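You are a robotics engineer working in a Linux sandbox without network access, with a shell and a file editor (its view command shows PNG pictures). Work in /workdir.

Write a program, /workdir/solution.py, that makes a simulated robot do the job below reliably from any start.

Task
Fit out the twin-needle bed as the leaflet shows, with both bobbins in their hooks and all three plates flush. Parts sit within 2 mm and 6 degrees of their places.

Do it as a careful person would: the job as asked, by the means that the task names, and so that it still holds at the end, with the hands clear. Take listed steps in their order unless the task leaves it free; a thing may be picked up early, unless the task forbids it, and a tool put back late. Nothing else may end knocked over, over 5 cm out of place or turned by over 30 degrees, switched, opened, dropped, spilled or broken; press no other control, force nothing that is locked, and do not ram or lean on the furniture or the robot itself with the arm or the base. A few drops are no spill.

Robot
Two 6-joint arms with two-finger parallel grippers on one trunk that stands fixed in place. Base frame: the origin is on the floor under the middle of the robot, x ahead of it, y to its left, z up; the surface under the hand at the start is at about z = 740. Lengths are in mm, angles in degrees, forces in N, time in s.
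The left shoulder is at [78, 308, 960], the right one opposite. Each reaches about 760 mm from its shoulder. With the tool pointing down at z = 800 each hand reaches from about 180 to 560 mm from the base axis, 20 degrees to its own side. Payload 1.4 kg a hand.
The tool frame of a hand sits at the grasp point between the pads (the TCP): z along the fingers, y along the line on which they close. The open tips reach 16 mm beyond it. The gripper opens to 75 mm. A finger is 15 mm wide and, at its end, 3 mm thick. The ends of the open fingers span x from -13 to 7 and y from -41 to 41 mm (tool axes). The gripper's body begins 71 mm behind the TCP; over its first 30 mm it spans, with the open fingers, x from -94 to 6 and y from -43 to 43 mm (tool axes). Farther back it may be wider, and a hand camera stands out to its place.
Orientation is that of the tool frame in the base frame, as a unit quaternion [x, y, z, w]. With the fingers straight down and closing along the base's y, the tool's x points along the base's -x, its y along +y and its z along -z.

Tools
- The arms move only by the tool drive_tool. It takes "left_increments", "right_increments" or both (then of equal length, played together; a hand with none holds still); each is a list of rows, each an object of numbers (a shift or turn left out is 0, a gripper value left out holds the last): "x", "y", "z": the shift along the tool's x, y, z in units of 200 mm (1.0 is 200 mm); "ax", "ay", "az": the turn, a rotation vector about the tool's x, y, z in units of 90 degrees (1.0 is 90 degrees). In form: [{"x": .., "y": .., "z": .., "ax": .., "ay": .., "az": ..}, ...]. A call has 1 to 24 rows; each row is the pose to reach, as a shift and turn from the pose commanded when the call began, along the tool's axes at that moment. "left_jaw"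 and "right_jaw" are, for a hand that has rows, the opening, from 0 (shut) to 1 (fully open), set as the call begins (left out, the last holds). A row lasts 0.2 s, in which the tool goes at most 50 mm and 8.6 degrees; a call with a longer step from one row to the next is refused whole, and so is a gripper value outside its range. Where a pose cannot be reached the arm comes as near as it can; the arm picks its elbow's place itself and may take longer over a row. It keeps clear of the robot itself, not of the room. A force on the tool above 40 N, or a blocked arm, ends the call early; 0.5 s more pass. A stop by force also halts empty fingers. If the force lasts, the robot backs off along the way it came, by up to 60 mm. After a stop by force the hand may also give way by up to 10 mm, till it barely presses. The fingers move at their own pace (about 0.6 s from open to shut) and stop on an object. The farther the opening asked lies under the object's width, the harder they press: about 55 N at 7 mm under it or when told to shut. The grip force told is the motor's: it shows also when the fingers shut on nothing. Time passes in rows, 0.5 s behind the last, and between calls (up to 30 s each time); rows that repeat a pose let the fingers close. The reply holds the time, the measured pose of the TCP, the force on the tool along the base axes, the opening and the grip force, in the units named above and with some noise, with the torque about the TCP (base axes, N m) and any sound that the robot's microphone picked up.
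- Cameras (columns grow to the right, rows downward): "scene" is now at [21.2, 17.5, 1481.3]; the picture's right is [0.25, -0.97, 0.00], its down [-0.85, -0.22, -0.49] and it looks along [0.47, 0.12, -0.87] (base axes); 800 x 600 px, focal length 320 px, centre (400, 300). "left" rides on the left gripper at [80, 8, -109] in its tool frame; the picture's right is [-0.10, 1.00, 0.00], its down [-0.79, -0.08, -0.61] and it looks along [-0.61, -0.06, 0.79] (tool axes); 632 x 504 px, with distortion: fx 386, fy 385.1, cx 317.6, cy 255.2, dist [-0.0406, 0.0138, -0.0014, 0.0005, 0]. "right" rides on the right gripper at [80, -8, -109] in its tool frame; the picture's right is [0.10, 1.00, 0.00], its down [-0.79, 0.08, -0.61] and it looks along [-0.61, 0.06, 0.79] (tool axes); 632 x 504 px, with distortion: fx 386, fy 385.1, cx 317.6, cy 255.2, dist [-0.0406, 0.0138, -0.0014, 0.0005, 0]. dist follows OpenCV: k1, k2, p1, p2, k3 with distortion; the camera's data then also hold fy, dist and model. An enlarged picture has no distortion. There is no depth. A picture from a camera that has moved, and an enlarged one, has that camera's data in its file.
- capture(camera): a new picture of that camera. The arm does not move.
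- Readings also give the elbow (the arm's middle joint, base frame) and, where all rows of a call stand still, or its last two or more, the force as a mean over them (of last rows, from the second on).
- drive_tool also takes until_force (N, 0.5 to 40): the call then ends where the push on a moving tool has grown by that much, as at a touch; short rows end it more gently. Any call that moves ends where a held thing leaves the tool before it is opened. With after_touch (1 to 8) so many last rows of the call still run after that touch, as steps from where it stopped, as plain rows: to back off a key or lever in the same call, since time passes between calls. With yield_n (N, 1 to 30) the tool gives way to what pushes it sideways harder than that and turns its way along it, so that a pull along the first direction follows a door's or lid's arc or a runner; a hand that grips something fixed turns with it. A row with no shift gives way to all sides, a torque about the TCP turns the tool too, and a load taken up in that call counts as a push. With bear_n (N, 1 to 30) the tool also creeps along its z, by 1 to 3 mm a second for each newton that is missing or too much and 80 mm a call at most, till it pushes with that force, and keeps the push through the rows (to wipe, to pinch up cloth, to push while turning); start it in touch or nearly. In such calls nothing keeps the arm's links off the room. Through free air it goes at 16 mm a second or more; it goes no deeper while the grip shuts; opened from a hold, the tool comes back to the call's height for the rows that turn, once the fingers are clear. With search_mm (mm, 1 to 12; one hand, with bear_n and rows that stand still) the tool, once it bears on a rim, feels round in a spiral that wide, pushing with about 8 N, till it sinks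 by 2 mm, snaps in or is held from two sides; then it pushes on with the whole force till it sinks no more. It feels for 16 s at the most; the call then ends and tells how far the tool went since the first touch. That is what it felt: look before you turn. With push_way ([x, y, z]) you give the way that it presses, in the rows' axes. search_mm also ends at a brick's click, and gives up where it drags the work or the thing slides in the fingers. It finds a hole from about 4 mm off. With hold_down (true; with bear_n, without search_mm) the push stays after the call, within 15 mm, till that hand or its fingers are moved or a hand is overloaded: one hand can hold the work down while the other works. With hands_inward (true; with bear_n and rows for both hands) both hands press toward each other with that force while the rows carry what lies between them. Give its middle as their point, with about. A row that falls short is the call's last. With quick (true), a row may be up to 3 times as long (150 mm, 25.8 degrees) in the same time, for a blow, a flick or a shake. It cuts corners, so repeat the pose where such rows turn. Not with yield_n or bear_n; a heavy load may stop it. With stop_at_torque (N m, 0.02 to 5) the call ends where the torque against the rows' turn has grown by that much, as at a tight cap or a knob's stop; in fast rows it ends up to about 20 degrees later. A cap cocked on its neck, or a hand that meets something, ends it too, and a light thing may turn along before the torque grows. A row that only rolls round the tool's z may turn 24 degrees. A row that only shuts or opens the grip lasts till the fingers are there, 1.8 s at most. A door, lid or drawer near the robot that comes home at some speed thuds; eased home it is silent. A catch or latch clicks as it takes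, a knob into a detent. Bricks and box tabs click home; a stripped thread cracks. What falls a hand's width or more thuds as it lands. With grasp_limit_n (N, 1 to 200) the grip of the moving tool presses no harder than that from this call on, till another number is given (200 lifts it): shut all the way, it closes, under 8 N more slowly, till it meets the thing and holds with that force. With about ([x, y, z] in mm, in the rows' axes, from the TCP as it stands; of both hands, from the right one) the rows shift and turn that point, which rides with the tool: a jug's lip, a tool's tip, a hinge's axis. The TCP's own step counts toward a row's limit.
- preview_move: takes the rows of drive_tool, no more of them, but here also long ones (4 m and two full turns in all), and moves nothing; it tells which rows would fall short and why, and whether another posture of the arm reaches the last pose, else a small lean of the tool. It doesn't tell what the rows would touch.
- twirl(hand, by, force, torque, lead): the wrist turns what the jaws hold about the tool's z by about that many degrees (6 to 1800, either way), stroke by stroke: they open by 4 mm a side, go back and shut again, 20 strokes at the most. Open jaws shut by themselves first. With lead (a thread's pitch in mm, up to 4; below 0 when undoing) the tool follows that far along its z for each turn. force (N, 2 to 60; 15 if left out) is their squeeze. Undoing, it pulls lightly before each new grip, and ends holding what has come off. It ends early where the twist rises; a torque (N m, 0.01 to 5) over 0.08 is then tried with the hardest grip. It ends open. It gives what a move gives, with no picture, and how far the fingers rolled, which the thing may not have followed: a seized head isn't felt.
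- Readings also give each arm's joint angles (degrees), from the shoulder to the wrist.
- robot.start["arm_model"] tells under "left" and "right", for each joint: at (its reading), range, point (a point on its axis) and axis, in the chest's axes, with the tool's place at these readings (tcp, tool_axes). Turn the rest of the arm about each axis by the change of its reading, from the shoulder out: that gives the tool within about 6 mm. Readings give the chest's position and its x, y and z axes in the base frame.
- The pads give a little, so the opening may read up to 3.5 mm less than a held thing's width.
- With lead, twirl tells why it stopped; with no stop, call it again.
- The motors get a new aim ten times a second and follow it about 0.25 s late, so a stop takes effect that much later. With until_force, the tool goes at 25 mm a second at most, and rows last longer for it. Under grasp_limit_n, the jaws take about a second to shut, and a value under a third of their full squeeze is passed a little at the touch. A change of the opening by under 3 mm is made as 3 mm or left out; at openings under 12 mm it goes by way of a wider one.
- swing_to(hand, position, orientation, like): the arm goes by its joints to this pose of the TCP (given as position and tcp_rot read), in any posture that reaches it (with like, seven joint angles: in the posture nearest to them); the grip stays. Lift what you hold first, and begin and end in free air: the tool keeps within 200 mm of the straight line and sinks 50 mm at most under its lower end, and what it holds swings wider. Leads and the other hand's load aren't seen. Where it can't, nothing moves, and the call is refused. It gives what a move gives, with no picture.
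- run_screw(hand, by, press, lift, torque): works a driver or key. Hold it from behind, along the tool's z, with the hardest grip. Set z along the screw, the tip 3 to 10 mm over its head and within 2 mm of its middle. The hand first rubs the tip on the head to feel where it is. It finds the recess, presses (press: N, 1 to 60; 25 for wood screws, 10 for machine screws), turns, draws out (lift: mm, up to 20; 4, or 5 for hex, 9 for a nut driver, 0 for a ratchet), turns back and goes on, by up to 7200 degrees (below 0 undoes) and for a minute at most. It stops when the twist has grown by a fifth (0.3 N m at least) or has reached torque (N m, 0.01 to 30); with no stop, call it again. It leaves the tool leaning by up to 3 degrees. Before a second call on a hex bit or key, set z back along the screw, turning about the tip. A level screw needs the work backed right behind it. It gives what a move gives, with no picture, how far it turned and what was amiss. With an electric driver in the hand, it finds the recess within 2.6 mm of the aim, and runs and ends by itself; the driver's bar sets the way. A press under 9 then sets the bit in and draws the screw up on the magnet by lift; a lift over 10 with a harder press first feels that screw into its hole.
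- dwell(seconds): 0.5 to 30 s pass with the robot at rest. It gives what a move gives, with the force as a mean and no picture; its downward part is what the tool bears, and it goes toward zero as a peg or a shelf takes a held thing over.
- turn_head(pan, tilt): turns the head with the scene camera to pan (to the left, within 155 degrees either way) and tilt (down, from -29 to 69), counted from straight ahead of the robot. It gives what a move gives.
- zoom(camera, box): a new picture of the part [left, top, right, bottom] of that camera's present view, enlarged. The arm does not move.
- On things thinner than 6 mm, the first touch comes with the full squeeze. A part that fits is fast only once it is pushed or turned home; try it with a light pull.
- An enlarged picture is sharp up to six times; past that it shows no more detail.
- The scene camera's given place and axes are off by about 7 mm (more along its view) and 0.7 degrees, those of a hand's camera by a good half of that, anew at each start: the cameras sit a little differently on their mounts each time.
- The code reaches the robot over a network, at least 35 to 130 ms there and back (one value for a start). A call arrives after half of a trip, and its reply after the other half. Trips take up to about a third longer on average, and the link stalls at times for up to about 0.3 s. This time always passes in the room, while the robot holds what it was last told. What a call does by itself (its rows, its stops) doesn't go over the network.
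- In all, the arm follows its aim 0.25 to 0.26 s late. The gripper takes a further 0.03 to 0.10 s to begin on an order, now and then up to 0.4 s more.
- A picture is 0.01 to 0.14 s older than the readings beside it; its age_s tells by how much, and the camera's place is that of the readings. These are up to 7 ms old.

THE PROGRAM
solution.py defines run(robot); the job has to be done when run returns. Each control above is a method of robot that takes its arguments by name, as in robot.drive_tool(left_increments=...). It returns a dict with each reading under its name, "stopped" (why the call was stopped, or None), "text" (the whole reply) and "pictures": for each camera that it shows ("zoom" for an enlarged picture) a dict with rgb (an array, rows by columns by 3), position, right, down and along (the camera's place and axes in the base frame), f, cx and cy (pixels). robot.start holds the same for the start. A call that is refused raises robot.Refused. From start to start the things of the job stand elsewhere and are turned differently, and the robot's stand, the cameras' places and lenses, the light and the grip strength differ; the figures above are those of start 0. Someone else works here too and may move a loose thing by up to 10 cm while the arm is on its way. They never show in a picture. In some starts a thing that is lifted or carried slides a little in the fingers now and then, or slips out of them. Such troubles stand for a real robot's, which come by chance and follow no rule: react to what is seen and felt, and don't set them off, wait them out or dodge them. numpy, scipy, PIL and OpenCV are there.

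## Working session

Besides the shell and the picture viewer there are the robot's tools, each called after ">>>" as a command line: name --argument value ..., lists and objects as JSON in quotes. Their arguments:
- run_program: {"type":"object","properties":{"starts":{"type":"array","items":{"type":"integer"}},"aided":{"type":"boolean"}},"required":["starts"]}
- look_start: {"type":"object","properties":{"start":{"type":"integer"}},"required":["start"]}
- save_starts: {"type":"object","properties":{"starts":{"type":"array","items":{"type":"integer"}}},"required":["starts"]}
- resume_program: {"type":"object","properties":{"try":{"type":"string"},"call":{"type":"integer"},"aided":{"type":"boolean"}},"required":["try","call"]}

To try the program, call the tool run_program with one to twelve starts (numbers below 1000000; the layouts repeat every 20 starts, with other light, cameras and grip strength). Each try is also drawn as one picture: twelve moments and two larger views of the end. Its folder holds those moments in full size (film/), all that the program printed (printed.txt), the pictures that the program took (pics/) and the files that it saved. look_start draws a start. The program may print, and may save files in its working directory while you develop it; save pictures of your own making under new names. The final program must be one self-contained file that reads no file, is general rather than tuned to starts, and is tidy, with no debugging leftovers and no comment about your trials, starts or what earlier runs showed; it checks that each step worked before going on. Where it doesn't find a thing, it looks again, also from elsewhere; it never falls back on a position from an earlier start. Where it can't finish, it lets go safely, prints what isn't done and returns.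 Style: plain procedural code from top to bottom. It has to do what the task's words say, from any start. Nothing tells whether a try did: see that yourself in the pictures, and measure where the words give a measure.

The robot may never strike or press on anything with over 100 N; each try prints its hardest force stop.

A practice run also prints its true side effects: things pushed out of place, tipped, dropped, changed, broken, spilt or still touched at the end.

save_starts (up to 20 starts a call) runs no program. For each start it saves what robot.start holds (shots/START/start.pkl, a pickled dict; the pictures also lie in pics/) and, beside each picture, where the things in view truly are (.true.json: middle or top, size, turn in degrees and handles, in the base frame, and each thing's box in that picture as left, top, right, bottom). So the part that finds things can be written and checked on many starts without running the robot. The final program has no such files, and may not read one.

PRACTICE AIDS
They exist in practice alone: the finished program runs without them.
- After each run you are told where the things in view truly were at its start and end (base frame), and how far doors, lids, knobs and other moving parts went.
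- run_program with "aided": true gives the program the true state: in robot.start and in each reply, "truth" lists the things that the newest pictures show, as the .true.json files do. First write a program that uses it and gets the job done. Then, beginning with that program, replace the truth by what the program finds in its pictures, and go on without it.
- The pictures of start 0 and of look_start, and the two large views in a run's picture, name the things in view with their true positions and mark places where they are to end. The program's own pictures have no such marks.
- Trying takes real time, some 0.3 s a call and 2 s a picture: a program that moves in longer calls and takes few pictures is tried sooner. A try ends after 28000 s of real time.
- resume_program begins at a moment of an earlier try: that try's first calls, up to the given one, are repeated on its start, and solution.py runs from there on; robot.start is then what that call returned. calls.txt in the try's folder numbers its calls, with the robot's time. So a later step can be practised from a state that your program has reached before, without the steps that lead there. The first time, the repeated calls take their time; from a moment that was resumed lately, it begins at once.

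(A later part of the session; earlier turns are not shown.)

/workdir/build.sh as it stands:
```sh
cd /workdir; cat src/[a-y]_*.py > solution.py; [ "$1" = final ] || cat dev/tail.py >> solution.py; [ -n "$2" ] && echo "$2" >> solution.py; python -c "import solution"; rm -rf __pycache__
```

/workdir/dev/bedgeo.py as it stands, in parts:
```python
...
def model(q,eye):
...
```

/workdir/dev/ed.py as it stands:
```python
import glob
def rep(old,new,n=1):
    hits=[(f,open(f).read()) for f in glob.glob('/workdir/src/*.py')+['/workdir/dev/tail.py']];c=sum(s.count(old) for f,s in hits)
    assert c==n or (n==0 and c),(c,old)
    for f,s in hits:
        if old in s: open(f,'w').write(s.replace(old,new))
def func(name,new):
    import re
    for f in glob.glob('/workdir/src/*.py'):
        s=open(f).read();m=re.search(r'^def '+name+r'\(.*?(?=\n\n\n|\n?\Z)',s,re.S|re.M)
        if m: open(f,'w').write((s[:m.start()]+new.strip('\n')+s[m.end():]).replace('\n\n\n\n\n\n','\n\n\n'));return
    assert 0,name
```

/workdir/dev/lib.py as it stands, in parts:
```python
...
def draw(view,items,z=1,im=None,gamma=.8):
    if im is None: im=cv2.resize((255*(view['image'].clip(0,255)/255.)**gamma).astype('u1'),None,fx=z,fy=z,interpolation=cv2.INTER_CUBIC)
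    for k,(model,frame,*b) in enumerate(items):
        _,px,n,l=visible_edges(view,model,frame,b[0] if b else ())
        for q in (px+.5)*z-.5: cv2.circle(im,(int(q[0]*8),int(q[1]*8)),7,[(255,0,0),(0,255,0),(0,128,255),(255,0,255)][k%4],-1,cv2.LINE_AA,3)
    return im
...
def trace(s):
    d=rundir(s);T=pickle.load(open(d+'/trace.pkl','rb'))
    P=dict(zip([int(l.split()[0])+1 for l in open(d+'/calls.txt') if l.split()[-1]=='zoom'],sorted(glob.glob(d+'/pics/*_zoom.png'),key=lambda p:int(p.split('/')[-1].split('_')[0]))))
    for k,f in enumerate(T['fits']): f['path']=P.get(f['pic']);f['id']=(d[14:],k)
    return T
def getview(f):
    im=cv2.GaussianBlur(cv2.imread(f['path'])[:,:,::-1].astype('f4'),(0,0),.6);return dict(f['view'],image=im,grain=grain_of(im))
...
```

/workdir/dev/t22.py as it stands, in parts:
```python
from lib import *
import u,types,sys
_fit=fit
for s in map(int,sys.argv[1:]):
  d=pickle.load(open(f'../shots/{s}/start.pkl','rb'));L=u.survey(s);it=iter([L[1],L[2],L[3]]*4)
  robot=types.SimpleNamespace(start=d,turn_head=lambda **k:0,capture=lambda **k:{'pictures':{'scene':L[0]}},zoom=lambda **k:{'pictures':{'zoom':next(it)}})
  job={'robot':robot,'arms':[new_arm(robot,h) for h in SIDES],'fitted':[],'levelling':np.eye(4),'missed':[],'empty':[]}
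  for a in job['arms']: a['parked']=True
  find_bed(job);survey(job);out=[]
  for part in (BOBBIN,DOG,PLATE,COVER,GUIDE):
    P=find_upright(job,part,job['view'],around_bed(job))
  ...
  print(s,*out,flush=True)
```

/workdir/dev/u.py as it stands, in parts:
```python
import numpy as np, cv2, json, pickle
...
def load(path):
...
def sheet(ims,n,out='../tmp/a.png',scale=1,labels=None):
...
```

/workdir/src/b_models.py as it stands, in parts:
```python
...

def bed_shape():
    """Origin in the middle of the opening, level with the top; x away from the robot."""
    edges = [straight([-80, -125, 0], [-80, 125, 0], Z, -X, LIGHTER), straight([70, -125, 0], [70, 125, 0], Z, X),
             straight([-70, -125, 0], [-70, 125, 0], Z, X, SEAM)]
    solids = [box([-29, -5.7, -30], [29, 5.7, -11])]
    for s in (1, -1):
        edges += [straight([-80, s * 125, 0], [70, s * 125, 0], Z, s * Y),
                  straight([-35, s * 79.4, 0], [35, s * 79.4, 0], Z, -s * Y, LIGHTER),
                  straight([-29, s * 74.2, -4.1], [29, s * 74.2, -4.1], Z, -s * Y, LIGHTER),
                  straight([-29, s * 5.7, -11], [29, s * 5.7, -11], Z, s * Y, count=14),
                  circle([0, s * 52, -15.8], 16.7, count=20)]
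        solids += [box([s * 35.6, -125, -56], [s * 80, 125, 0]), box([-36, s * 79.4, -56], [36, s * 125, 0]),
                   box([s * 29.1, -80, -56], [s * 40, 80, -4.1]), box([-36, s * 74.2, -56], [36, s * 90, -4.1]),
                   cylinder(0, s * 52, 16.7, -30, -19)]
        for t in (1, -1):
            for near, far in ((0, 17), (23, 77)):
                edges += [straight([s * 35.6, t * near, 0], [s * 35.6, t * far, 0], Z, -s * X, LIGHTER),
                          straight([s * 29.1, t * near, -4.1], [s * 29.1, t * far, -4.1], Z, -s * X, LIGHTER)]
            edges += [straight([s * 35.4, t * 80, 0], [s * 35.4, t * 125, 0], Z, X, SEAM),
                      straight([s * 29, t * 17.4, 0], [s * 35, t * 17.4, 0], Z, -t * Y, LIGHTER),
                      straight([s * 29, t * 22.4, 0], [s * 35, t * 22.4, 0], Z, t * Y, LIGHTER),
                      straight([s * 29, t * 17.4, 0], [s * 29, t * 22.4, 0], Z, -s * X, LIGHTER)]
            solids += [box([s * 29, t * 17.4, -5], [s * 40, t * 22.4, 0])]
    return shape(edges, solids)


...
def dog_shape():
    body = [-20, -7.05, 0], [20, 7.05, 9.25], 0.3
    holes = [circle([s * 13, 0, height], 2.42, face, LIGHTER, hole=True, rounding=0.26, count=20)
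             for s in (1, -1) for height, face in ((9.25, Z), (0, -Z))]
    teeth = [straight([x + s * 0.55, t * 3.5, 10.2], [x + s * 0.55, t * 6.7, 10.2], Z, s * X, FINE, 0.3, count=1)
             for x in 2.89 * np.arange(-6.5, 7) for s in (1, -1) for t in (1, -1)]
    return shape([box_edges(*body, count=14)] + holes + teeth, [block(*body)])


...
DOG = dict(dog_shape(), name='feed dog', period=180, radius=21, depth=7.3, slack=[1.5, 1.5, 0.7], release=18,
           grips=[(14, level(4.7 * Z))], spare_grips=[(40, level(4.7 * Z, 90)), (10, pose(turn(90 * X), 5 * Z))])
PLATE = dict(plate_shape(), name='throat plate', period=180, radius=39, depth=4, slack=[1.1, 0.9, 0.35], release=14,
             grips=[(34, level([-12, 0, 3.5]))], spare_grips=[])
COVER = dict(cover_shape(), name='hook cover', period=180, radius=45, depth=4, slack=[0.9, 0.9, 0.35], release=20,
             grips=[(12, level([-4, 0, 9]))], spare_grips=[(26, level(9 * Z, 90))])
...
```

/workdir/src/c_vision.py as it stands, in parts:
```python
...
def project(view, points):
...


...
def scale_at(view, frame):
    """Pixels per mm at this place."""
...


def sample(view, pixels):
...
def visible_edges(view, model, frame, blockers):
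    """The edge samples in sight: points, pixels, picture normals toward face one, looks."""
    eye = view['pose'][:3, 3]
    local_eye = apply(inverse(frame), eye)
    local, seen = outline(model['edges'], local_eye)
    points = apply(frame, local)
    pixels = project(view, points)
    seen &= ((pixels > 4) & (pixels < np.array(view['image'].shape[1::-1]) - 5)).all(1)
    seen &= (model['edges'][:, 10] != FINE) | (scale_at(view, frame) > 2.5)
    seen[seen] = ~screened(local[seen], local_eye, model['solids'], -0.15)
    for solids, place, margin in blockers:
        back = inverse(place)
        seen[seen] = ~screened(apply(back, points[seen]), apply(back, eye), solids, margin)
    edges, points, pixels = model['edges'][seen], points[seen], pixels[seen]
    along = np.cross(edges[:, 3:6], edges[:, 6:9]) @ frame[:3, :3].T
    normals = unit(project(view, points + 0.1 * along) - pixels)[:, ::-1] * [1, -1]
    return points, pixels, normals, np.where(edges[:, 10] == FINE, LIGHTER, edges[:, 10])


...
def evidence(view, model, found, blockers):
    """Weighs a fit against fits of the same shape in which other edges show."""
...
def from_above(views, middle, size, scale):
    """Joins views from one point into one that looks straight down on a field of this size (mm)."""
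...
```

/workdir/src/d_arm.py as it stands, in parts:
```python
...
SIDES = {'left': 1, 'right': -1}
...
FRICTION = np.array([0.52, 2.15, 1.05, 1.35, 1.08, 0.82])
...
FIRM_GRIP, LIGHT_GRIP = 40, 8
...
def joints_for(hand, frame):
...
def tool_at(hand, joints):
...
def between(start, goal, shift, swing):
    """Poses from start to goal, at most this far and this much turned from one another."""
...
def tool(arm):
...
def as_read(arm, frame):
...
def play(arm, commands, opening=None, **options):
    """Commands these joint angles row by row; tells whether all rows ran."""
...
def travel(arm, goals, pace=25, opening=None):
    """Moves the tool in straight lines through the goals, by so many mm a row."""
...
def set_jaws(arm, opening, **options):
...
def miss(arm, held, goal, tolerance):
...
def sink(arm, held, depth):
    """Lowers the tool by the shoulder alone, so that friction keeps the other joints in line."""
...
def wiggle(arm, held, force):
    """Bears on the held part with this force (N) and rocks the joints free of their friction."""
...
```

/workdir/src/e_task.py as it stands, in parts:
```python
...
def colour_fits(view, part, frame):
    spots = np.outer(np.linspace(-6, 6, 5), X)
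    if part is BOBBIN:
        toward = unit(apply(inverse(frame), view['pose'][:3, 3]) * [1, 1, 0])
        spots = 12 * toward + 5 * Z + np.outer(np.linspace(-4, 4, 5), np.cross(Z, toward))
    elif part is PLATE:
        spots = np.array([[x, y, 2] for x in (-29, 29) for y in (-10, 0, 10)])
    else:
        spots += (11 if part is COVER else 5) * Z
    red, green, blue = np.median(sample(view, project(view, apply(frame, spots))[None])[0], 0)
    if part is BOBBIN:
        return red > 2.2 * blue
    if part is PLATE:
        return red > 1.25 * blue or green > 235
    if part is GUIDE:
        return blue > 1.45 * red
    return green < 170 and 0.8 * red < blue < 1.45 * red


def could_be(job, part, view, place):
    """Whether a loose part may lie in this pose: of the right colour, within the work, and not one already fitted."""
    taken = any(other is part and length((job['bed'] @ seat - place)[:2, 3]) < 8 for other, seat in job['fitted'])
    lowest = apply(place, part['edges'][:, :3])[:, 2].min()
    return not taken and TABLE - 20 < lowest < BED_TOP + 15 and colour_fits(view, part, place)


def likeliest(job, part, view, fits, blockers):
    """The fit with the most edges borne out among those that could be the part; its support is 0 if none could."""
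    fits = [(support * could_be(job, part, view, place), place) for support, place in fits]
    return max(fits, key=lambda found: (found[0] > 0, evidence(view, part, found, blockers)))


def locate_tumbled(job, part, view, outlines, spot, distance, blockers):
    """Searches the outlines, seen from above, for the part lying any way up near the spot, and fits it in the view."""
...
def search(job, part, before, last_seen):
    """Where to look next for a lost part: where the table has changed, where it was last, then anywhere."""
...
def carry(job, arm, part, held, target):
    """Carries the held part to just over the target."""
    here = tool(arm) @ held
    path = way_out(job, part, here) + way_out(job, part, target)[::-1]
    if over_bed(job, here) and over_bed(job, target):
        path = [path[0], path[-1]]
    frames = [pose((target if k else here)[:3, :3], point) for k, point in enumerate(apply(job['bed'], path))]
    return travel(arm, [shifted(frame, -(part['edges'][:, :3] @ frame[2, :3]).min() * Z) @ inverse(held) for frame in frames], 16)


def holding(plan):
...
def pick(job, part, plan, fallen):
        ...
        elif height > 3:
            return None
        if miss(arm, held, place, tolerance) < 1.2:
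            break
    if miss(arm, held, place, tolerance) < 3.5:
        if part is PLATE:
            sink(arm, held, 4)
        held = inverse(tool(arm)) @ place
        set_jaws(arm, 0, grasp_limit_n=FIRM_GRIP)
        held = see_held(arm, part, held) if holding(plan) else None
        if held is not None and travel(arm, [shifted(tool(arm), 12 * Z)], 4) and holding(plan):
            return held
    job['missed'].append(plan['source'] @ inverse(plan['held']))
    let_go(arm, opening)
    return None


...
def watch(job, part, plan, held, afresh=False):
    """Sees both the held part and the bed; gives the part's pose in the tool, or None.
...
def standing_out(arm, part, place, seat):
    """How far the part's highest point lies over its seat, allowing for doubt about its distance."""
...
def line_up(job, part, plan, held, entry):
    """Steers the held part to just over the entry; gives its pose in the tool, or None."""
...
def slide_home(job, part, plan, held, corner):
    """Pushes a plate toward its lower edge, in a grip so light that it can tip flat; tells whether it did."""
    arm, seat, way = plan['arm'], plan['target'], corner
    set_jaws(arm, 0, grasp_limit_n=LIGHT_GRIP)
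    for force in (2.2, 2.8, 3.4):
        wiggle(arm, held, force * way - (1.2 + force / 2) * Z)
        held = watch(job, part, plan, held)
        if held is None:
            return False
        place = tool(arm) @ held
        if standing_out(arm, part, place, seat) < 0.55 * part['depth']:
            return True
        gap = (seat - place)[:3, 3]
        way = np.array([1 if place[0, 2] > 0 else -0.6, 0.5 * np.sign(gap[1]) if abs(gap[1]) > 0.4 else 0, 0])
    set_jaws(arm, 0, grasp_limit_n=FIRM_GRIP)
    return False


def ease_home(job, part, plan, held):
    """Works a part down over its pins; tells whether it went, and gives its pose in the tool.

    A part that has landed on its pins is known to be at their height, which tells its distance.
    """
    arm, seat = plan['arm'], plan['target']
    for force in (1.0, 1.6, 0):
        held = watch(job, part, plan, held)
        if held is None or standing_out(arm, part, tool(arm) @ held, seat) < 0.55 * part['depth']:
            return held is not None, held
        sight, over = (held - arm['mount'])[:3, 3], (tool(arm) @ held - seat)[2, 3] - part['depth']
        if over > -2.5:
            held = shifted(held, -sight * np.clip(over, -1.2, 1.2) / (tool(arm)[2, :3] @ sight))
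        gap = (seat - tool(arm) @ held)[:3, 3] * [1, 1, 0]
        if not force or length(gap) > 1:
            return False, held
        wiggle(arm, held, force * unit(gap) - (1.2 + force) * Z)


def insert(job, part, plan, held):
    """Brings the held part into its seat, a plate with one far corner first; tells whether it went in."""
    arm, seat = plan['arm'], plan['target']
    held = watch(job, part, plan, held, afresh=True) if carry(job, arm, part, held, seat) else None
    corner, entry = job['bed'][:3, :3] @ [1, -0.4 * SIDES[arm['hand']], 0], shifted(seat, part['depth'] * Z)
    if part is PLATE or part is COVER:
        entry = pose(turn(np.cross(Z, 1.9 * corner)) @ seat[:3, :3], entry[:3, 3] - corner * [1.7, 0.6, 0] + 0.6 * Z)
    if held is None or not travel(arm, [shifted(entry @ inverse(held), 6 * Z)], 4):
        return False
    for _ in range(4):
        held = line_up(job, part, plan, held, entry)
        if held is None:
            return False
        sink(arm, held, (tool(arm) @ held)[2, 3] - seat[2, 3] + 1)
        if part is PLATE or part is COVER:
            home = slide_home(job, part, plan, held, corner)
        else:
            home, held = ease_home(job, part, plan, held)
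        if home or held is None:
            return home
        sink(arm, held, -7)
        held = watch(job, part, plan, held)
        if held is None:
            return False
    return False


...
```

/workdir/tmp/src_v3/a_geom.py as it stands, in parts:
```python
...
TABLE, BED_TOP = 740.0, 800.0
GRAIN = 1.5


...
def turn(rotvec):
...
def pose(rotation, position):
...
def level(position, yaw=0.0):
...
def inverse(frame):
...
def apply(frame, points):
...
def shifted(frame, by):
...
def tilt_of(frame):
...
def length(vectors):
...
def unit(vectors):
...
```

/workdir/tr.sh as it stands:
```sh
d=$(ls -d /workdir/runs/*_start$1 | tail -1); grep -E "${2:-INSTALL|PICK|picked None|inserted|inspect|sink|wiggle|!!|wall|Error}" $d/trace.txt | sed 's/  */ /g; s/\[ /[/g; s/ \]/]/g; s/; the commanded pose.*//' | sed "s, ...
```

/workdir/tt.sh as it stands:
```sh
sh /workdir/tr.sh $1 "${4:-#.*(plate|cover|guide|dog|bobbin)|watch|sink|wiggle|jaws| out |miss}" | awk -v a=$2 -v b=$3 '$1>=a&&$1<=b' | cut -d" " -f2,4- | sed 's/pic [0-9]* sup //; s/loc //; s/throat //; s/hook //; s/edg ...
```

View /workdir/tmp/a.png

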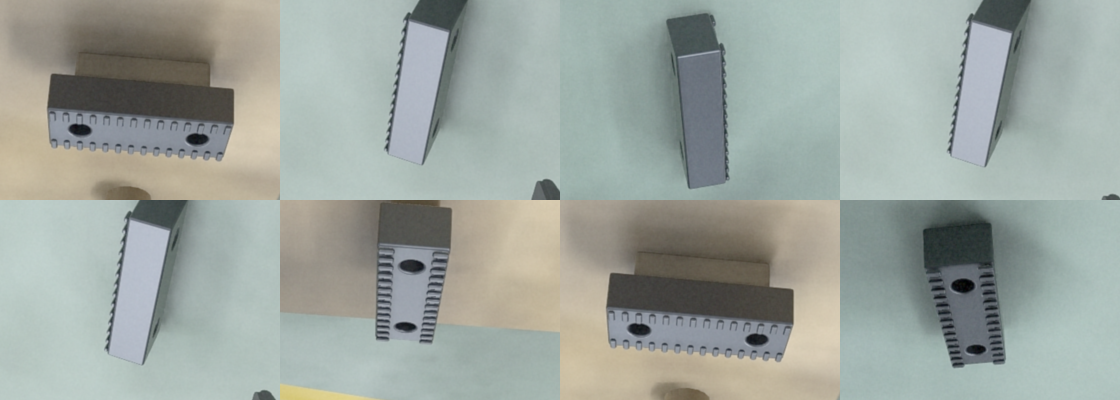

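```bash
cd /workdir/dev; python - <<'E'
from ed import *
rep('''def likeliest(job,''','''def by_its_teeth(view, place):
    """The feed dog's outline is alike either way up; from near, its teeth show as a ripple on one face."""
    ways = [place, place @ pose(turn(180 * X), 9.25 * Z)]
    if scale_at(view, place) < NEAR:
        return min(ways, key=tilt_of)
    averted, facing = sorted(ways, key=lambda way: apply(inverse(way), view['pose'][:3, 3])[2])
    lines = [[[x, y, 9.7] for x in TOOTH * np.linspace(-6, 6, 121)] for y in (-6, -5, -4, 4, 5, 6)]
    shades = sample(view, project(view, apply(facing, lines))).mean(2)
    power = (abs(np.fft.rfft(np.diff(shades))) ** 2).sum(0)
    return facing if power[[12, 24]].max() > 7 * np.median(power[8:29]) else averted


def likeliest(job,''')
rep('''    return max(fits, key=lambda found: (found[0] > 0, evidence(view, part, found, blockers)))
''','''    support, place = max(fits, key=lambda found: (found[0] > 0, evidence(view, part, found, blockers)))
    return support, by_its_teeth(view, place) if part is DOG else place
''')
rep("for x in 2.89 * np.arange","for x in TOOTH * np.arange")
rep("(scale_at(view, frame) > 2.5)","(scale_at(view, frame) > NEAR)")
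rep("GRAIN = 1.5\n","TOOTH = 2.89\nGRAIN, NEAR = 1.5, 2.5\n")
rep("return blue > 1.45 * red","return blue > 1.2 * red")
E
cat > t40.py <<'E'
from lib import *
ims=[]
for s,I in (('015_start32',(62,66,72,76,91,106,107,123,126,140)),('014_start32',(68,73,81)),('019_start37',(54,)),('017_start25',(61,))):
  F=trace(s)['fits']
  for i in I:
    f=F[i];v=getview(f);spot=apply(f['expected'],5*Z);job=dict(bed=level([600,10,800]),fitted=[])
    sup,g=locate_tumbled(job,DOG,v,from_above([v],spot,[200,200],3),spot,45,f['blockers'])
    u,w=project(v,apply(g,5*Z)).astype(int)
    im=np.pad(draw(v,[(DOG,g)],1,gamma=.6),((100,100),(140,140),(0,0)));a,b=project(v,apply(g,[[0,0,5],[0,0,25]])).astype(int)+[140,100];cv2.arrowedLine(im,tuple(a.tolist()),tuple(b.tolist()),(0,0,255),1)
    ims.append((im[w:w+200,u:u+280],'%d %.2f t%d'%(i,sup,tilt_of(g))))
sheet([a for a,b in ims],5,labels=[b for a,b in ims],scale=1)
E
export OMP_NUM_THREADS=1 OPENBLAS_NUM_THREADS=1; python t40.py & python t22.py $(seq 0 19) | sed 's/.*ide/ide/' | tr '\n' ' '; wait
```

```text
ide 0.62 ide 0.71 ide 0.63 ide 0.49 ide 0.65 ide 0.57 ide 0.63 ide 0.64 ide 0.64 ide 0.66 ide 0.76 ide 0.61 ide 0.59 ide 0.59 ide 0.63 ide 0.56 ide 0.65 ide 0.68 ide 0.60 ide 0.66 
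```

View /workdir/tmp/a.png

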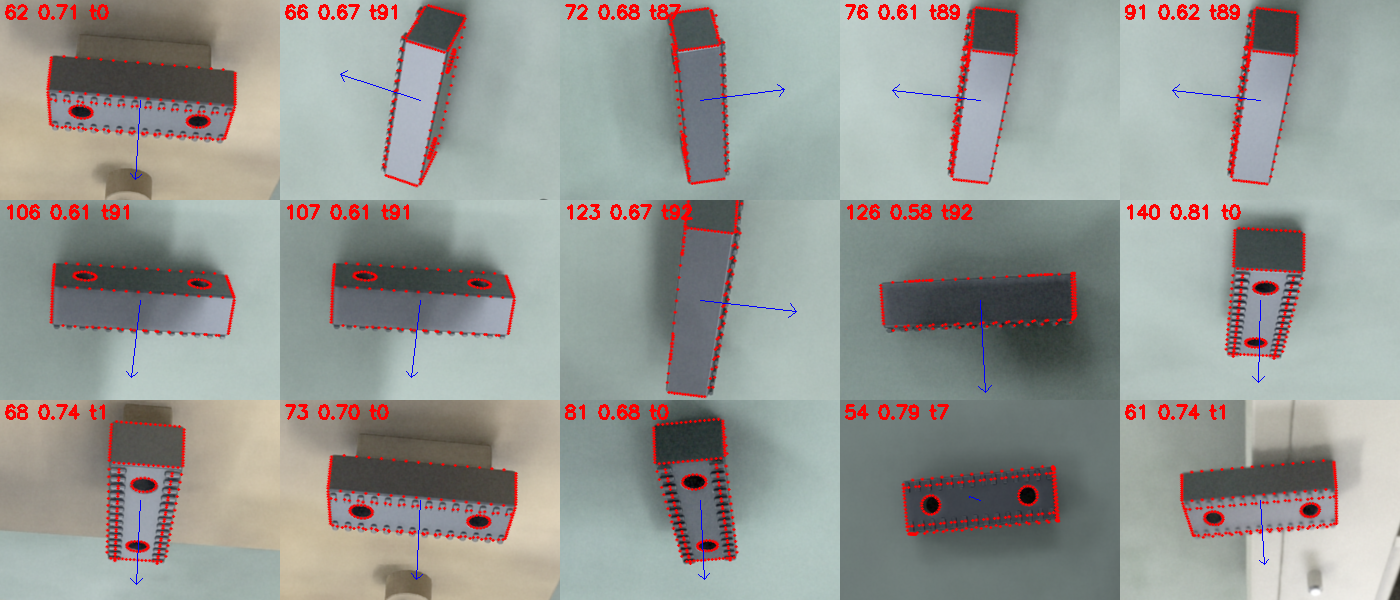

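```bash
cd /workdir; sh tt.sh 35 272 557 "watch|sink|wiggle|inserted|PICK|inspect" | cut -c1-90 | head -60
```

```text
272 inspect [0.82 0.02 -0.07 0.07 0.06 -0.04]
283 PICK cover left cost 13 lean 18 w 12 [442. 316. 755.] -78 [533. 170. 796.] 0 tilt 0 0
297 watch [-2.14 -4.44 20.1 -0.08 3.56 -0.31]
306 watch [-0.3 0.78 7.91 2.18 1.55 0.27]
312 watch [1.48 -2.3 6.69 0.99 1.34 0.48]
317 watch [-2.05 -0.09 6.94 1.35 2.2 0.14]
318 sink 7.9 -> [-0.58 0.36 -2.72 0.13 0.24 -0.]
321 wiggle [2.2 -0.9 -2.3] -> [3.17 -0.9 -2.4 -0.09 -0.33 -0.18]
323 watch [0.78 -0.96 3. 1.96 -0.22 0.08]
325 wiggle [-1.7 1.4 -2.6] -> [-0.74 1.4 -1.76 0.48 0.31 -0.09]
327 watch [0.23 0.45 1.85 4.57 -0.03 0.36]
329 wiggle [-2. -1.7 -2.9] -> [-0.56 -1.02 -0.55 -0.09 0.26 -0.25]
331 watch [0.24 -0.88 1.8 4.35 0.03 0.07]
333 sink -7 -> [1.76 -0.5 7.2 -0.29 -0.8 0.12]
335 watch [0.55 -1.32 8.17 3.52 -0.9 -0.02]
344 watch [0.59 1.48 7.79 0.91 0.56 0.24]
354 watch [0.7 -0.99 8.77 0.36 1.3 0.13]
358 watch [-1.02 0.34 7.96 0.48 1.41 -0.14]
359 sink 9.0 -> [-1.02 0.03 -3. 0.01 0.34 -0.02]
362 wiggle [2.2 -0.9 -2.3] -> [11.55 -3.01 -1.4 -0.75 -2.17 -0.07]
364 watch [9.81 1.71 4.69 -0.3 -0.06 -0.32]
366 wiggle [-1.7 -1.4 -2.6] -> [-4.13 -3.51 -2.9 -0.29 1.16 -0.42]
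368 watch [6.08 -2.08 2.94 -0.28 -3.74 -0.67]
370 wiggle [-2. 1.7 -2.9] -> [0.09 0.83 -0.57 0.16 -0.05 0.09]
372 watch [6.02 -1.97 2.66 -0.41 -4.23 -0.6]
374 sink -7 -> [1.89 -0.5 7.5 -0.26 -0.8 -0.07]
376 watch [8.42 -2.4 10.44 -0.15 -4.49 -0.47]
386 watch [-0.23 2.21 5.39 0.77 1.45 -0.07]
396 watch [-0.6 -0.21 7.92 0.24 0.9 0.13]
397 sink 8.9 -> [0.78 -0.06 -2.04 0.01 -0.04 -0.05]
400 wiggle [2.2 -0.9 -2.3] -> [12.71 -3.13 -6.4 -0.77 -2.38 0.1]
402 watch [15.72 -6.01 1.77 -1.84 -9.99 -0.37]
404 wiggle [-1.7 1.4 -2.6] -> [-5.84 1.48 -3.21 0.6 1.58 0.07]
406 watch [10.22 -5.11 0.43 -1.45 -11.01 -0.07]
408 wiggle [-2. 1.7 -2.9] -> [-4.17 0.77 -0.74 0.35 1.22 0.09]
410 watch [6.47 -5.15 0.05 0.86 -10.13 0.34]
412 sink -7 -> [1.98 -0.53 6.2 -0.15 -0.69 0.03]
414 watch [6.48 -5.32 6.84 -3.61 -5.95 -1.]
424 watch [4.5 -0.61 5.47 0.32 -6.73 1.08]
434 watch [-1.22 0.59 4.69 0.06 -3.68 -0.54]
444 watch [-18.52 2.76 5.26 0.68 -0.47 0.66]
454 watch [-22.44 3.76 5.72 1.37 0.09 0.42]
464 watch [-21.78 3.78 5.73 1.06 0.06 0.13]
465 sink 6.7 -> [0.26 -0.19 -0.51 0.1 -0.01 -0.08]
468 wiggle [2.2 -0.9 -2.3] -> [-2.47 0.86 -6.8 0.25 0.57 0.08]
470 watch [-18.2 2.65 5.69 1.16 0.08 0.14]
472 wiggle [2.8 -1.4 -2.6] -> [11.14 -3.92 -0.36 -1.07 -2.63 -0.01]
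474 watch [-7.29 -2.28 5.18 1.08 2.51 0.49]
476 wiggle [3.4 1.7 -2.9] -> [2.16 0.31 4.43 0.07 -0.62 -0.21]
478 watch [-5.14 -3.01 9.49 1.28 3.86 0.52]
480 sink -7 -> [-4.25 1.04 -0.3 0.24 0.33 -0.01]
482 watch [-12.44 -0.65 5.4 3.76 -3.18 1.37]
482 inserted False
486 sink 9 -> [-3.05 1.8 -6.5 0.61 0.79 -0.11]
487 sink 9 -> [0.19 -0.13 -0.8 0.14 0.34 -0.04]
491 PICK cover left cost 11 lean 18 w 12 [375. 84. 738.] -1 [533. 170. 796.] 0 tilt 0 0
510 watch [-6.35 2.39 20.41 -0. 1.65 0.73]
521 watch [-2.58 -0.18 7.35 0.85 1.1 -0.27]
531 watch [-1.9 0.03 3.16 1.26 1.69 0.3]
541 watch [-2.24 0.1 3.9 0.91 2.24 0.03]
```

```bash
cd /workdir; sh tt.sh 42 490 690 "watch|sink|wiggle|inserted|PICK|inspect|!!" | cut -c1-90 | head -60
```

```text
490 inspect [0.77 -0.22 0.18 -0.34 -0.45 0.]
502 PICK guide left cost 33 lean 30 w 53 [340. -147. 749.] 71 [542. 4. 800.] 90 tilt 0 0
515 watch [3.33 1.93 18.74 -0.07 0.81 0.4]
526 watch [0.77 -2.35 10.6 -0.56 0.17 -0.04]
530 watch [0.93 -0.25 9.99 -0.06 0.05 -0.13]
531 sink 11.0 -> [-1.01 -0.28 -4.75 0.24 0.26 -0.09]
533 watch [0.04 0.44 6.07 0.14 0.35 -0.11]
534 sink -7 -> [1.28 -1.26 7.15 -0.37 -0.65 0.03]
536 watch [0.03 -0.61 13.11 -0.26 -0.21 -0.14]
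543 watch [0.78 -0.2 8.57 -0.01 -0.14 0.24]
544 sink 9.6 -> [-0.48 -0.26 -1.62 -0.03 0.08 -0.03]
546 watch [0.76 -0.22 7.78 0.02 -0.07 0.28]
547 sink -7 -> [0.19 -0.3 6.22 -0.31 -0.51 0.02]
549 watch [2.63 -0.67 12.68 -0.26 -0.42 0.2]
559 watch [0.27 0.66 8.72 0. 0.04 -0.26]
565 watch [0.65 0.07 9.57 -0.35 -0.27 0.08]
566 sink 10.6 -> [-0.51 -0.23 -4.09 0.16 0.24 -0.04]
568 watch [0.32 0.3 5.9 -0.16 -0. 0.22]
569 sink -7 -> [1.45 -1.32 7.35 -0.42 -0.65 0.05]
571 watch [-0.18 -0.73 13.7 -0.61 -0.6 0.04]
578 watch [0.73 0.04 9.11 -0.31 -0.57 0.51]
579 sink 10.1 -> [-0.53 -0.05 -1.4 0.03 0.17 0.02]
581 watch [0.51 0.19 8.01 -0.26 -0.39 0.51]
582 sink -7 -> [0.99 -1.17 6.72 -0.38 -0.57 0.02]
584 watch [3.93 -0.96 13.33 -0.6 -0.93 0.52]
584 inserted False
587 sink 9 -> [-3.41 3.88 -11. 1.03 1.12 -0.14]
588 sink 9 -> [-1.21 1.07 -3.5 0.43 0.46 0.03]
592 PICK guide left cost 34 lean 30 w 53 [364. 27. 739.] 91 [542. 4. 800.] 90 tilt 0 0
604 !! STOPPED drive_tool stopped in row 6 (left hand): the held thing left the tool
605 inserted False
618 PICK guide left cost 36 lean 30 w 53 [366. 21. 738.] 91 [542. 4. 800.] 90 tilt 0 0
630 watch [3.31 2.96 20.46 0.32 0.96 1.23]
636 watch [-1.37 -3.46 9.45 -0.84 0.49 -0.56]
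646 watch [1.82 -0.23 10.07 -0.03 -0.42 -0.15]
652 watch [0.7 -0.02 9.63 -0.02 -0.19 -0.16]
653 sink 10.6 -> [-0.59 0.18 -3.64 0.15 0.34 -0.06]
655 watch [0.04 0.49 6.08 0.26 0.17 0.13]
656 sink -7 -> [1.32 -1.44 8.45 -0.46 -0.78 -0.04]
658 watch [0.1 -0.72 15.11 -0.42 -0.57 -0.37]
664 watch [0.71 0.59 8.19 0.03 -0.55 0.4]
671 watch [0.54 -0.02 8.8 -0.09 -0.47 0.2]
672 sink 9.8 -> [-0.78 0.03 -1.76 0.04 0.18 -0.09]
674 watch [0.1 0.15 7.52 0.01 -0.31 0.25]
675 sink -7 -> [1.3 -1.78 7.66 -0.52 -0.71 0.03]
677 watch [2.58 -1.05 14.05 -0.5 -0.95 -0.03]
680 watch [1.01 -0.23 10. -0.16 -0.41 0.17]
681 sink 11.0 -> [-1.27 0.04 -7.66 0.21 0.64 -0.17]
683 watch [-0.23 0.33 2.67 0.14 0.09 0.19]
683 inserted True
687 inspect [-0.5 0.37 0.28 -0.25 0.87 -0.09]
```

```bash
cd /workdir; f(){ echo "== $1"; sh tt.sh $1 $2 $3 "watch|sink [0-9]|wiggle|inspect" | grep -A1 -B1 -E "sink|wiggle" | grep -v "^--" | awk '{if($2=="watch")print $1,$2,$3,$4,$5; else if($2=="sink") print $1,$2,$3,$5,$6,$7; else print $1,$2,$3,$4,$7,$8,$9}' | tr '\n' ';' | sed 's/watch//g; s/\[//g'; echo; }; f 28 80 143; f 30 125 178; f 30 220 311; f 29 130 180; f 31 140 173; f 41 445 487
```

```text
== 28
103  0.81 0.76 11.46;104 sink 12.5 -0.55 -0.04 -5.38;106  0.05 0.16 6.45;119  0.47 0.26 10.7;120 sink 11.7 0.72 0.64 -1.03;122  1.21 0.42 10.61;132  0.34 0.1 11.06;133 sink 12.1 0.04 0.42 -3.48;135  -0.1 -0.16 8.42;137 wiggle -1. -0.2 0.54 0.2 -7.77;139  0.3 0.28 0.16;
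== 30
149  0.32 0.49 9.81;150 sink 10.8 1.11 0.49 -1.01;152  1.81 1.4 9.31;163  1.19 0.47 11.92;164 sink 12.9 -1.01 -0.6 -4.04;166  0.5 0.13 8.3;168 wiggle -1. -0.3 -1.08 -0.39 0.72;170  -0.37 -0.55 8.34;172 wiggle 0.8 1.4 2.4 2.34 -8.24;174  2.38 2.09 -0.02;
== 30
253  0.25 -0.06 9.29;254 sink 10.3 -0.69 0.16 -2.62;256  -0.68 0.13 7.15;279  1.15 -0.48 11.69;280 sink 12.7 -1.08 -0.06 -4.9;282  0.1 0.05 7.6;284 wiggle -1. -0. -0.16 -0.79 0.55;286  0.85 -0.15 7.33;288 wiggle -1.6 0.3 -0.11 0.02 -0.1;290  0.58 -0.08 7.27;296  0.88 -0.44 9.09;297 sink 10.1 0.1 0.09 -2.47;299  0.34 -0.19 7.3;301 wiggle -0.9 0.5 0.02 -0.53 0.47;303  0.32 -0.12 7.32;305 wiggle -1.5 0.5 -0.41 0.09 -4.36;307  -0.54 -0.09 3.24;
== 29
157  1.38 -0.11 10.42;158 sink 11.4 -0.86 0.32 -3.35;160  0.59 0.22 7.7;173  0.66 -0.54 9.5;174 sink 10.5 -1.36 0.9 -8.96;176  -0.63 0.23 0.52;
== 31
156  1.25 0.3 10.38;157 sink 11.4 -1.04 0.54 -5.42;159  -0.07 0.36 6.11;166  1. 0.06 11.23;167 sink 12.2 -1.73 -0.02 -10.6;169  -1.29 0.28 1.24;
== 41
460  0.08 0.22 9.23;461 sink 10.2 -0.2 -0.22 -3.09;463  -0.28 -0.29 6.21;478  0.17 0.32 9.49;479 sink 10.5 -1.02 -0.67 -6.4;481  -1.21 -0.71 3.37;
```

```bash
cd /workdir/dev; python - <<'E'
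from ed import *
func('ease_home','''
def ease_home(job, part, plan, held):
    """Works a part down over its pins; tells whether it went, and gives its pose in the tool.

    A part that stays on top of its pins is known to be at their height, which tells its distance.
    """
    arm, seat = plan['arm'], plan['target']
    for force in (1.0, 1.6, 0):
        held = watch(job, part, plan, held)
        if held is None or standing_out(arm, part, tool(arm) @ held, seat) < 0.55 * part['depth']:
            return held is not None, held
        sight, over = (held - arm['mount'])[:3, 3], (tool(arm) @ held - seat)[2, 3] - part['depth']
        landed = shifted(held, -sight * (over > -2.5) * np.clip(over, -0.8, 1.2) / (tool(arm)[2, :3] @ sight))
        gap = min(((seat - tool(arm) @ guess)[:3, 3] * [1, 1, 0] for guess in (held, landed)), key=length)
        if not force or length(gap) > 1:
            return False, landed
        wiggle(arm, held, force * unit(gap) - (1.2 + force) * Z)
''')
func('insert','''
def insert(job, part, plan, held):
    """Brings the held part into its seat, a plate with one far corner first; tells whether it went in."""
    arm, seat, flat = plan['arm'], plan['target'], part is PLATE or part is COVER
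    corner, entry = job['bed'][:3, :3] @ [1, -0.4 * SIDES[arm['hand']], 0], shifted(seat, part['depth'] * Z)
    if flat:
        entry = pose(turn(np.cross(Z, 1.9 * corner)) @ seat[:3, :3], entry[:3, 3] - corner * [1.7, 0.6, 0] + 0.6 * Z)
    if not carry(job, arm, part, held, seat):
        return False
    for attempt in range(5):
        held = watch(job, part, plan, held, afresh=not attempt)
        if held is not None and miss(arm, held, shifted(entry, 3 * Z), [5, 5, 6, 3, 3, 3]) > 1:
            travel(arm, [shifted(entry @ inverse(held), 6 * Z)], 4)
        held = line_up(job, part, plan, held, entry) if held is not None and holding(plan) else None
        if held is None:
            return False
        sink(arm, held, (tool(arm) @ held)[2, 3] - seat[2, 3] + 1)
        home, held = slide_home(job, part, plan, held, corner) if flat else ease_home(job, part, plan, held)
        if home or held is None:
            return home
        sink(arm, held, min(0, lowest(part, tool(arm) @ held) - entry[2, 3] + 2) - 7)
    return False
''')
rep('''        if held is None:
            return False
        place = tool(arm) @ held
        if standing_out(arm, part, place, seat) < 0.55 * part['depth']:
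            return True
''','''        if held is None:
            break
        place = tool(arm) @ held
        if standing_out(arm, part, place, seat) < 0.55 * part['depth']:
            return True, held
''')
rep('''        gap = (seat - place)[:3, 3]
        way =''','''        gap = (seat - place)[:3, 3]
        if length(gap[:2]) > 5:
            break
        way =''')
rep('''    set_jaws(arm, 0, grasp_limit_n=FIRM_GRIP)
    return False
''','''    set_jaws(arm, 0, grasp_limit_n=FIRM_GRIP)
    return False, held
''')
rep('''"""Pushes a plate toward its lower edge, in a grip so light that it can tip flat; tells whether it did."""''','''"""Pushes a plate toward its lower edge, gripped so lightly that it can tip flat; answers like ease_home."""''')
rep('''    lowest = apply(place, part['edges'][:, :3])[:, 2].min()
    return not taken and TABLE - 20 < lowest < BED_TOP''','''    return not taken and TABLE - 20 < lowest(part, place) < BED_TOP''')
rep('''def bed_shape():''','''def lowest(model, frame):
    return apply(frame, model['edges'][:, :3])[:, 2].min()


def bed_shape():''')
rep('''shifted(frame, -(part['edges'][:, :3] @ frame[2, :3]).min() * Z)''','''shifted(frame, (frame[2, 3] - lowest(part, frame)) * Z)''')
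E
cd ..; sh tr.sh 34 "found|examined|PICK|picked|#.*plate|jaws" | awk '$1>=172 && $1<=300' | cut -c1-150
```

```text
 181 263 found throat plate [([346.0, 311.0, 755.0], 100, 0)]
 183 272 #57 loc throat plate pic 184 sup 0.38 [-3.89 -3.35 1.43 1.62 -0.62 0.31]
 183 272 examined left None
 192 277 found throat plate []
 192 277 found throat plate [([343.0, 322.0, 756.0], 101, 0)]
 194 296 #58 loc throat plate pic 195 sup 0.48 [-1.42 -13.29 -1. 1.34 -0.14 -0.84]
 194 296 #59 tum throat plate pic 195 sup 0.50 [-1.36 -13.23 -6.05 2.69 0.24 -79.91]
 194 296 examined left ([342.0, 309.0, 755.0], -80, 0)
 198 309 #60 loc throat plate pic 199 sup 0.60 [-3.88 -2.08 1.64 -0.6 3.82 0.35]
 198 309 examined left ([338.0, 307.0, 757.0], -80, 0)
 198 309 PICK throat plate left cost 15 lean 18 w 34 [338. 307. 757.] -80 [554. 109. 796.] -1 tilt 0 0
 204 334 #61 loc throat plate pic 205 sup 0.58 [0.69 1.2 -2.33 -0.44 -0.36 -0.02]
 221 388 #62 loc throat plate pic 222 sup 0.42 [-2.91 2.7 1.09 2.06 -2.63 -0.77]
 230 394 #63 loc throat plate pic 231 sup 0.54 [-0.37 1.47 0.57 -2.15 -1.24 0.97]
 239 401 #64 loc throat plate pic 240 sup 0.00 [0. 0. 0. 0. 0. 0.]
 248 409 #65 loc throat plate pic 249 sup 0.00 [0. 0. 0. 0. 0. 0.]
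 249 410 jaws 44 44.0 (0.1, 0.0)
 250 413 picked None
 260 420 found throat plate []
 262 430 #66 loc throat plate pic 263 sup 0.00 [0. 0. 0. 0. 0. 0.]
 262 430 #67 tum throat plate pic 263 sup 0.00 [-45.78 -45.74 -3.37 22.56 -39.3 -75.91]
 262 430 examined left None
 271 442 found throat plate []
 271 442 found throat plate [([346.0, 311.0, 755.0], 100, 0)]
 273 463 #68 loc throat plate pic 274 sup 0.55 [-2.43 -2.7 -2.58 0.67 -0.26 0.41]
 273 463 #69 tum throat plate pic 274 sup 0.55 [-2.48 -1.49 -7.95 -3.59 -1.32 99.86]
 273 463 examined left ([343.0, 309.0, 752.0], 100, 0)
 275 473 #70 loc throat plate pic 276 sup 0.45 [2.84 -2.94 -0.43 2.18 4.85 0.13]
 275 473 examined left ([346.0, 306.0, 752.0], 100, 5)
 275 473 PICK throat plate left cost 7 lean 14 w 34 [346. 306. 752.] 100 [554. 109. 796.] -1 tilt 5 0
 277 475 #71 loc throat plate pic 278 sup 0.40 [1.24 -0.76 2.46 -0.53 0.61 0.07]
 287 489 #72 loc throat plate pic 288 sup 0.37 [1.21 -0.5 0.06 -0.37 -0.19 -0.09]
 291 493 #73 loc throat plate pic 292 sup 0.39 [0.07 0.24 0.06 0.01 -0.08 -0.01]
 293 497 jaws 0 33.0 (37.7, 0.0)
 294 497 #74 loc throat plate pic 295 sup 0.35 [-2.73 0.83 -1.35 1.25 0.32 -0.56]
 294 497 #75 loc throat plate pic 295 sup 0.38 [-2.75 0.98 -1.08 0.51 0.49 -0.57]
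 295 500 picked [1.27 -0.53 2.99 -0.72 -0.04 -0.48]
 298 510 #76 loc throat plate pic 299 sup 0.65 [-1.23 -0.01 0.36 0.46 0.23 0.09]
```

```bash
cd /workdir; sh tr.sh 34 "travel|anchor|miss|pulse|!!" | awk '$1>=181 && $1<=223' | cut -c1-150 | awk '!/pulse/ || n++<3'; cd dev; python - <<'E'
from lib import *
for a in trace(34)['anchors']:
    if a[0]=='left' and a[2][1,3]>280: print(a[1],a[2][:3,3],a[4])
E
```

```text
 182 272 travel left [348.41 295.48 813.7] off [-4.35 1.36 -3.37 0.07 1.22 -0.16] w 75.0
 184 276 travel left [310. 430. 960.] off [0.89 -1.11 -2.77 -0.23 0.28 0.14] w 75.0
 193 296 travel left [346.19 307.21 844.92] off [-0.86 0.83 -2.29 -0.37 0.72 -0.5] w 75.0
 194 296 anchor [5.74 1.63 0.4] [-0.26 1.52 -2.33]
 197 309 travel left [339.36 323.38 814.08] off [-26.69 -42.57 51.82 -22.77 -18. -156.97] w 75.0
 198 309 anchor [-1.51 0.47 -1.83] [0.75 -2.21 -2.33]
 203 334 travel left [335.39 321.28 792.72] off [-19.44 -39.76 58.94 -5.52 -17.51 -161.68] w 44.0
 204 334 anchor [-0.89 -0.27 -1.9] [1.15 -1.8 -2.34]
 204 334 miss 69.4 [73.07 21.25 -76.34 6.08 16.74 161.64]
 212 375 travel left [336.09 322.48 775.4] off [-10.29 -48.27 48.7 -3.22 -17.9 -162.99] w 44.0
 213 381 pulse [0.23 0.26 -0.07 0.21 -0.39 -2.5] [7.24 -7. 2.3 -8.2 -16.5 166.7]
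 214 383 pulse [-0.2 0.85 0.43 -1.14 -0.37 2.5] [-2.25 0.1 -4.9 14.7 -3.6 66.2]
 215 384 pulse [0.14 1.04 0.69 -2.04 -0.32 -2.5] [-0.04 0. 0. 0.1 0. 0.6]
 221 388 anchor [4.21 3.66 -1.26] [-0.91 0.83 -2.3]
 221 388 miss 83.9 [57.93 19.74 -92.29 2.63 -0.69 34.]
[  -1.01   13.1   108.04   64.86   19.2  -104.5 ] [341.58 309.56 842.1 ] levelled
[   2.66   11.    108.74   72.76    2.9  -116.6 ] [317.62 280.89 853.6 ] levelled
[  3.62   7.4  108.44  72.76 -17.5  117.  ] [324.18 304.28 867.35] levelled
[ -1.44   5.4  106.74  76.46 -16.3  117.  ] [321.21 284.72 882.79] levelled
[  -1.39    9.8   111.34   61.66   16.4  -103.5 ] [339.56 299.15 844.  ] levelled
[  -1.16   33.8    84.54   68.46   23.6  -103.8 ] [431.35 319.97 816.65] levelled
[  -1.43   35.3    87.84   63.26   24.3  -105.2 ] [428.72 320.38 795.23] levelled
[  -2.01   37.1    88.74   60.76   24.   -105.7 ] [428.06 315.99 780.04] levelled
[  7.96  50.    54.14  74.56 -19.6   84.4 ] [525.11 350.73 822.64] levelled
[  7.96  52.8   54.84  72.86 -19.1   85.7 ] [522.42 351.77 797.74] levelled
[  7.96  54.3   56.14  70.06 -19.4   85.6 ] [522.61 350.65 780.63] levelled
```

```bash
cd /workdir/dev; python - <<'E'
from ed import *
func('travel','''
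def travel(arm, goals, pace=25, opening=None):
    """Moves the tool in straight lines through the goals, by so many mm a row, rolling within the wrist's range."""
    hand, path = arm['hand'], [arm['read']]
    for goal in goals:
        start, end = path[-1], as_read(arm, goal)
        first, last = joints_for(hand, start), joints_for(hand, end)
        if abs(last[5] - first[5]) > 90:
            halfway = pose(tool_at(hand, (first + last) / 2)[:3, :3], (start + end)[:3, 3] / 2)
            path += between(start, halfway, pace, pace / 4)
        path += between(path[-1], end, pace, pace / 4)
    joints = np.array([joints_for(hand, frame) for frame in path])
    commands = joints[1:] + 0.9 * FRICTION * np.clip(np.diff(joints, axis=0) / (0.002 * pace), -1, 1)
    arm['parked'] = False
    return play(arm, [*commands, commands[-1], commands[-1], commands[-1], joints[-1]], opening)
''')
E
cd ..; cat > dev/off.py <<'E'
import glob,re,sys
for d in sorted(glob.glob('/workdir/runs/'+sys.argv[1]+'_*')):
    for l in open(d+'/trace.txt'):
        m=re.search(r'travel.*off \[(.*?)\]',l)
        if m:
            v=[abs(float(x)) for x in m[1].split()]
            if max(v[:3])>12 or max(v[3:])>4: print(d[-2:],' '.join(l.split())[:110])
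E
python dev/off.py '01[89]' | grep -v "^34"; sh build.sh dev "CAP = 1200"
```

```text
29 242 334 travel left [547.7 56.45 842.73] off [-146.1 113.63 -38.65 0.45 0.57 -0.47] w 0.0
30 21 34 travel right [525.97 27.54 870. ] off [ 6.11 1.52 15.2 1.69 -1.68 -0.85] w 75.0
31 21 34 travel right [476.93 167.73 870. ] off [-48.08 -58.95 -47.7 -4.97 4.28 -0.65] w 74.9
36 21 34 travel right [485.14 84.18 870. ] off [-15.21 -15.94 -33.7 -3.9 5.12 -0.37] w 75.2
37 200 354 travel left [341.02 117.44 753.63] off [ 2.55 -3.07 14.95 0.68 1.07 0.66] w 50.2
40 339 507 travel left [538.74 146.48 843.47] off [-141.21 140.95 -28.95 0.33 -0.96 4.27] w 0.0
40 362 548 travel left [537.92 146.78 843.47] off [-144.56 1.73 -39.05 1.03 -0.05 0.06] w 0.0
40 492 726 travel left [541.63 147.63 841.13] off [-13.6 3.85 -13.3 1.31 3.87 0.33] w 32.0
42 21 32 travel right [531.09 14.02 870. ] off [ 5.56 1. 13.9 1.33 -1.96 -0.57] w 75.0
42 605 872 travel left [536.89 4.56 840.7 ] off [-143.4 12.83 -36.27 -0.22 0.24 0.06] w 0.0
```

```bash
cd /workdir; sh tr.sh 40 "travel|sink|wiggle|jaws|watch|!!|inspect|picked" | awk '$1>=372 && $1<=495' | cut -c1-130 | tail -26; grep -E "^ *49[0-3] " runs/019_start40/calls.txt
```

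```text
 416 630 watch [-6.91 1.51 4.1 0.52 3.38 -0.02]
 426 642 watch [-0.15 -0.87 10.3 1.07 1.38 0.08]
 430 645 watch [-0.65 -0.34 8.06 1.06 1.58 0.01]
 431 648 sink 9.1 -> [-0.33 0.29 -1.88 0. 0.33 0.03]
 432 650 jaws 0 11.9 (8.0, 0.0)
 434 655 wiggle [2.2 -0.9 -2.3] -> [10.53 -4.95 -2.9 -0.82 -2.06 -0.31]
 436 655 watch [10.05 -3.5 4.93 -0.24 0.22 -0.14]
 438 660 wiggle [2.8 1.4 -2.6] -> [13.34 0.67 -1.47 0.4 -2.93 0.13]
 440 660 watch [25.86 -4.69 4.2 -0.48 -0.82 0.19]
 442 665 wiggle [-2. 1.7 -2.9] -> [-5.05 1.26 -3.08 0.43 1.49 -0.05]
 444 665 watch [22.19 -4.81 3.03 -0.34 -11.74 0.25]
 445 668 jaws 0 11.6 (31.5, 0.2)
 446 670 sink -7 -> [1. -0.29 4.2 -0.23 -0.58 -0.06]
 448 670 watch [23.63 -5.14 7.3 -0.41 -11.65 0.35]
 458 682 watch [7.81 -5.97 3.78 0.42 -2.27 -0.8]
 468 693 watch [1.46 -2.28 5.56 1.18 1.45 -0.53]
 478 705 watch [-1.72 1.42 6.16 1.05 1.61 0.24]
 484 711 watch [0.37 -0.44 6.56 0.76 1.73 0.12]
 485 713 sink 7.6 -> [-0.83 0.79 -4.58 0.17 0.79 0.07]
 486 715 jaws 0 11.9 (7.2, 0.0)
 488 720 wiggle [2.2 -0.9 -2.3] -> [0.01 -0.22 -2.3 0.03 0.12 -0.26]
 490 720 watch [0.31 -0.46 0.75 -0.37 -0.41 0.15]
 491 722 jaws 32 32.0 (0.0, 0.0)
 492 726 travel left [541.63 147.63 841.13] off [-13.6 3.85 -13.3 1.31 3.87 0.33] w 32.0
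 494 726 inspect [-0.41 1.31 1.05 -0.31 -0.26 -0.]
 495 731 travel left [310. 430. 960.] off [-0.91 -0.44 9.24 0.91 -1.04 0.28] w 32.0
490 720.5 s zoom
491 722.5 s drive_tool
492 725.6 s drive_tool
493 725.7 s zoom
```

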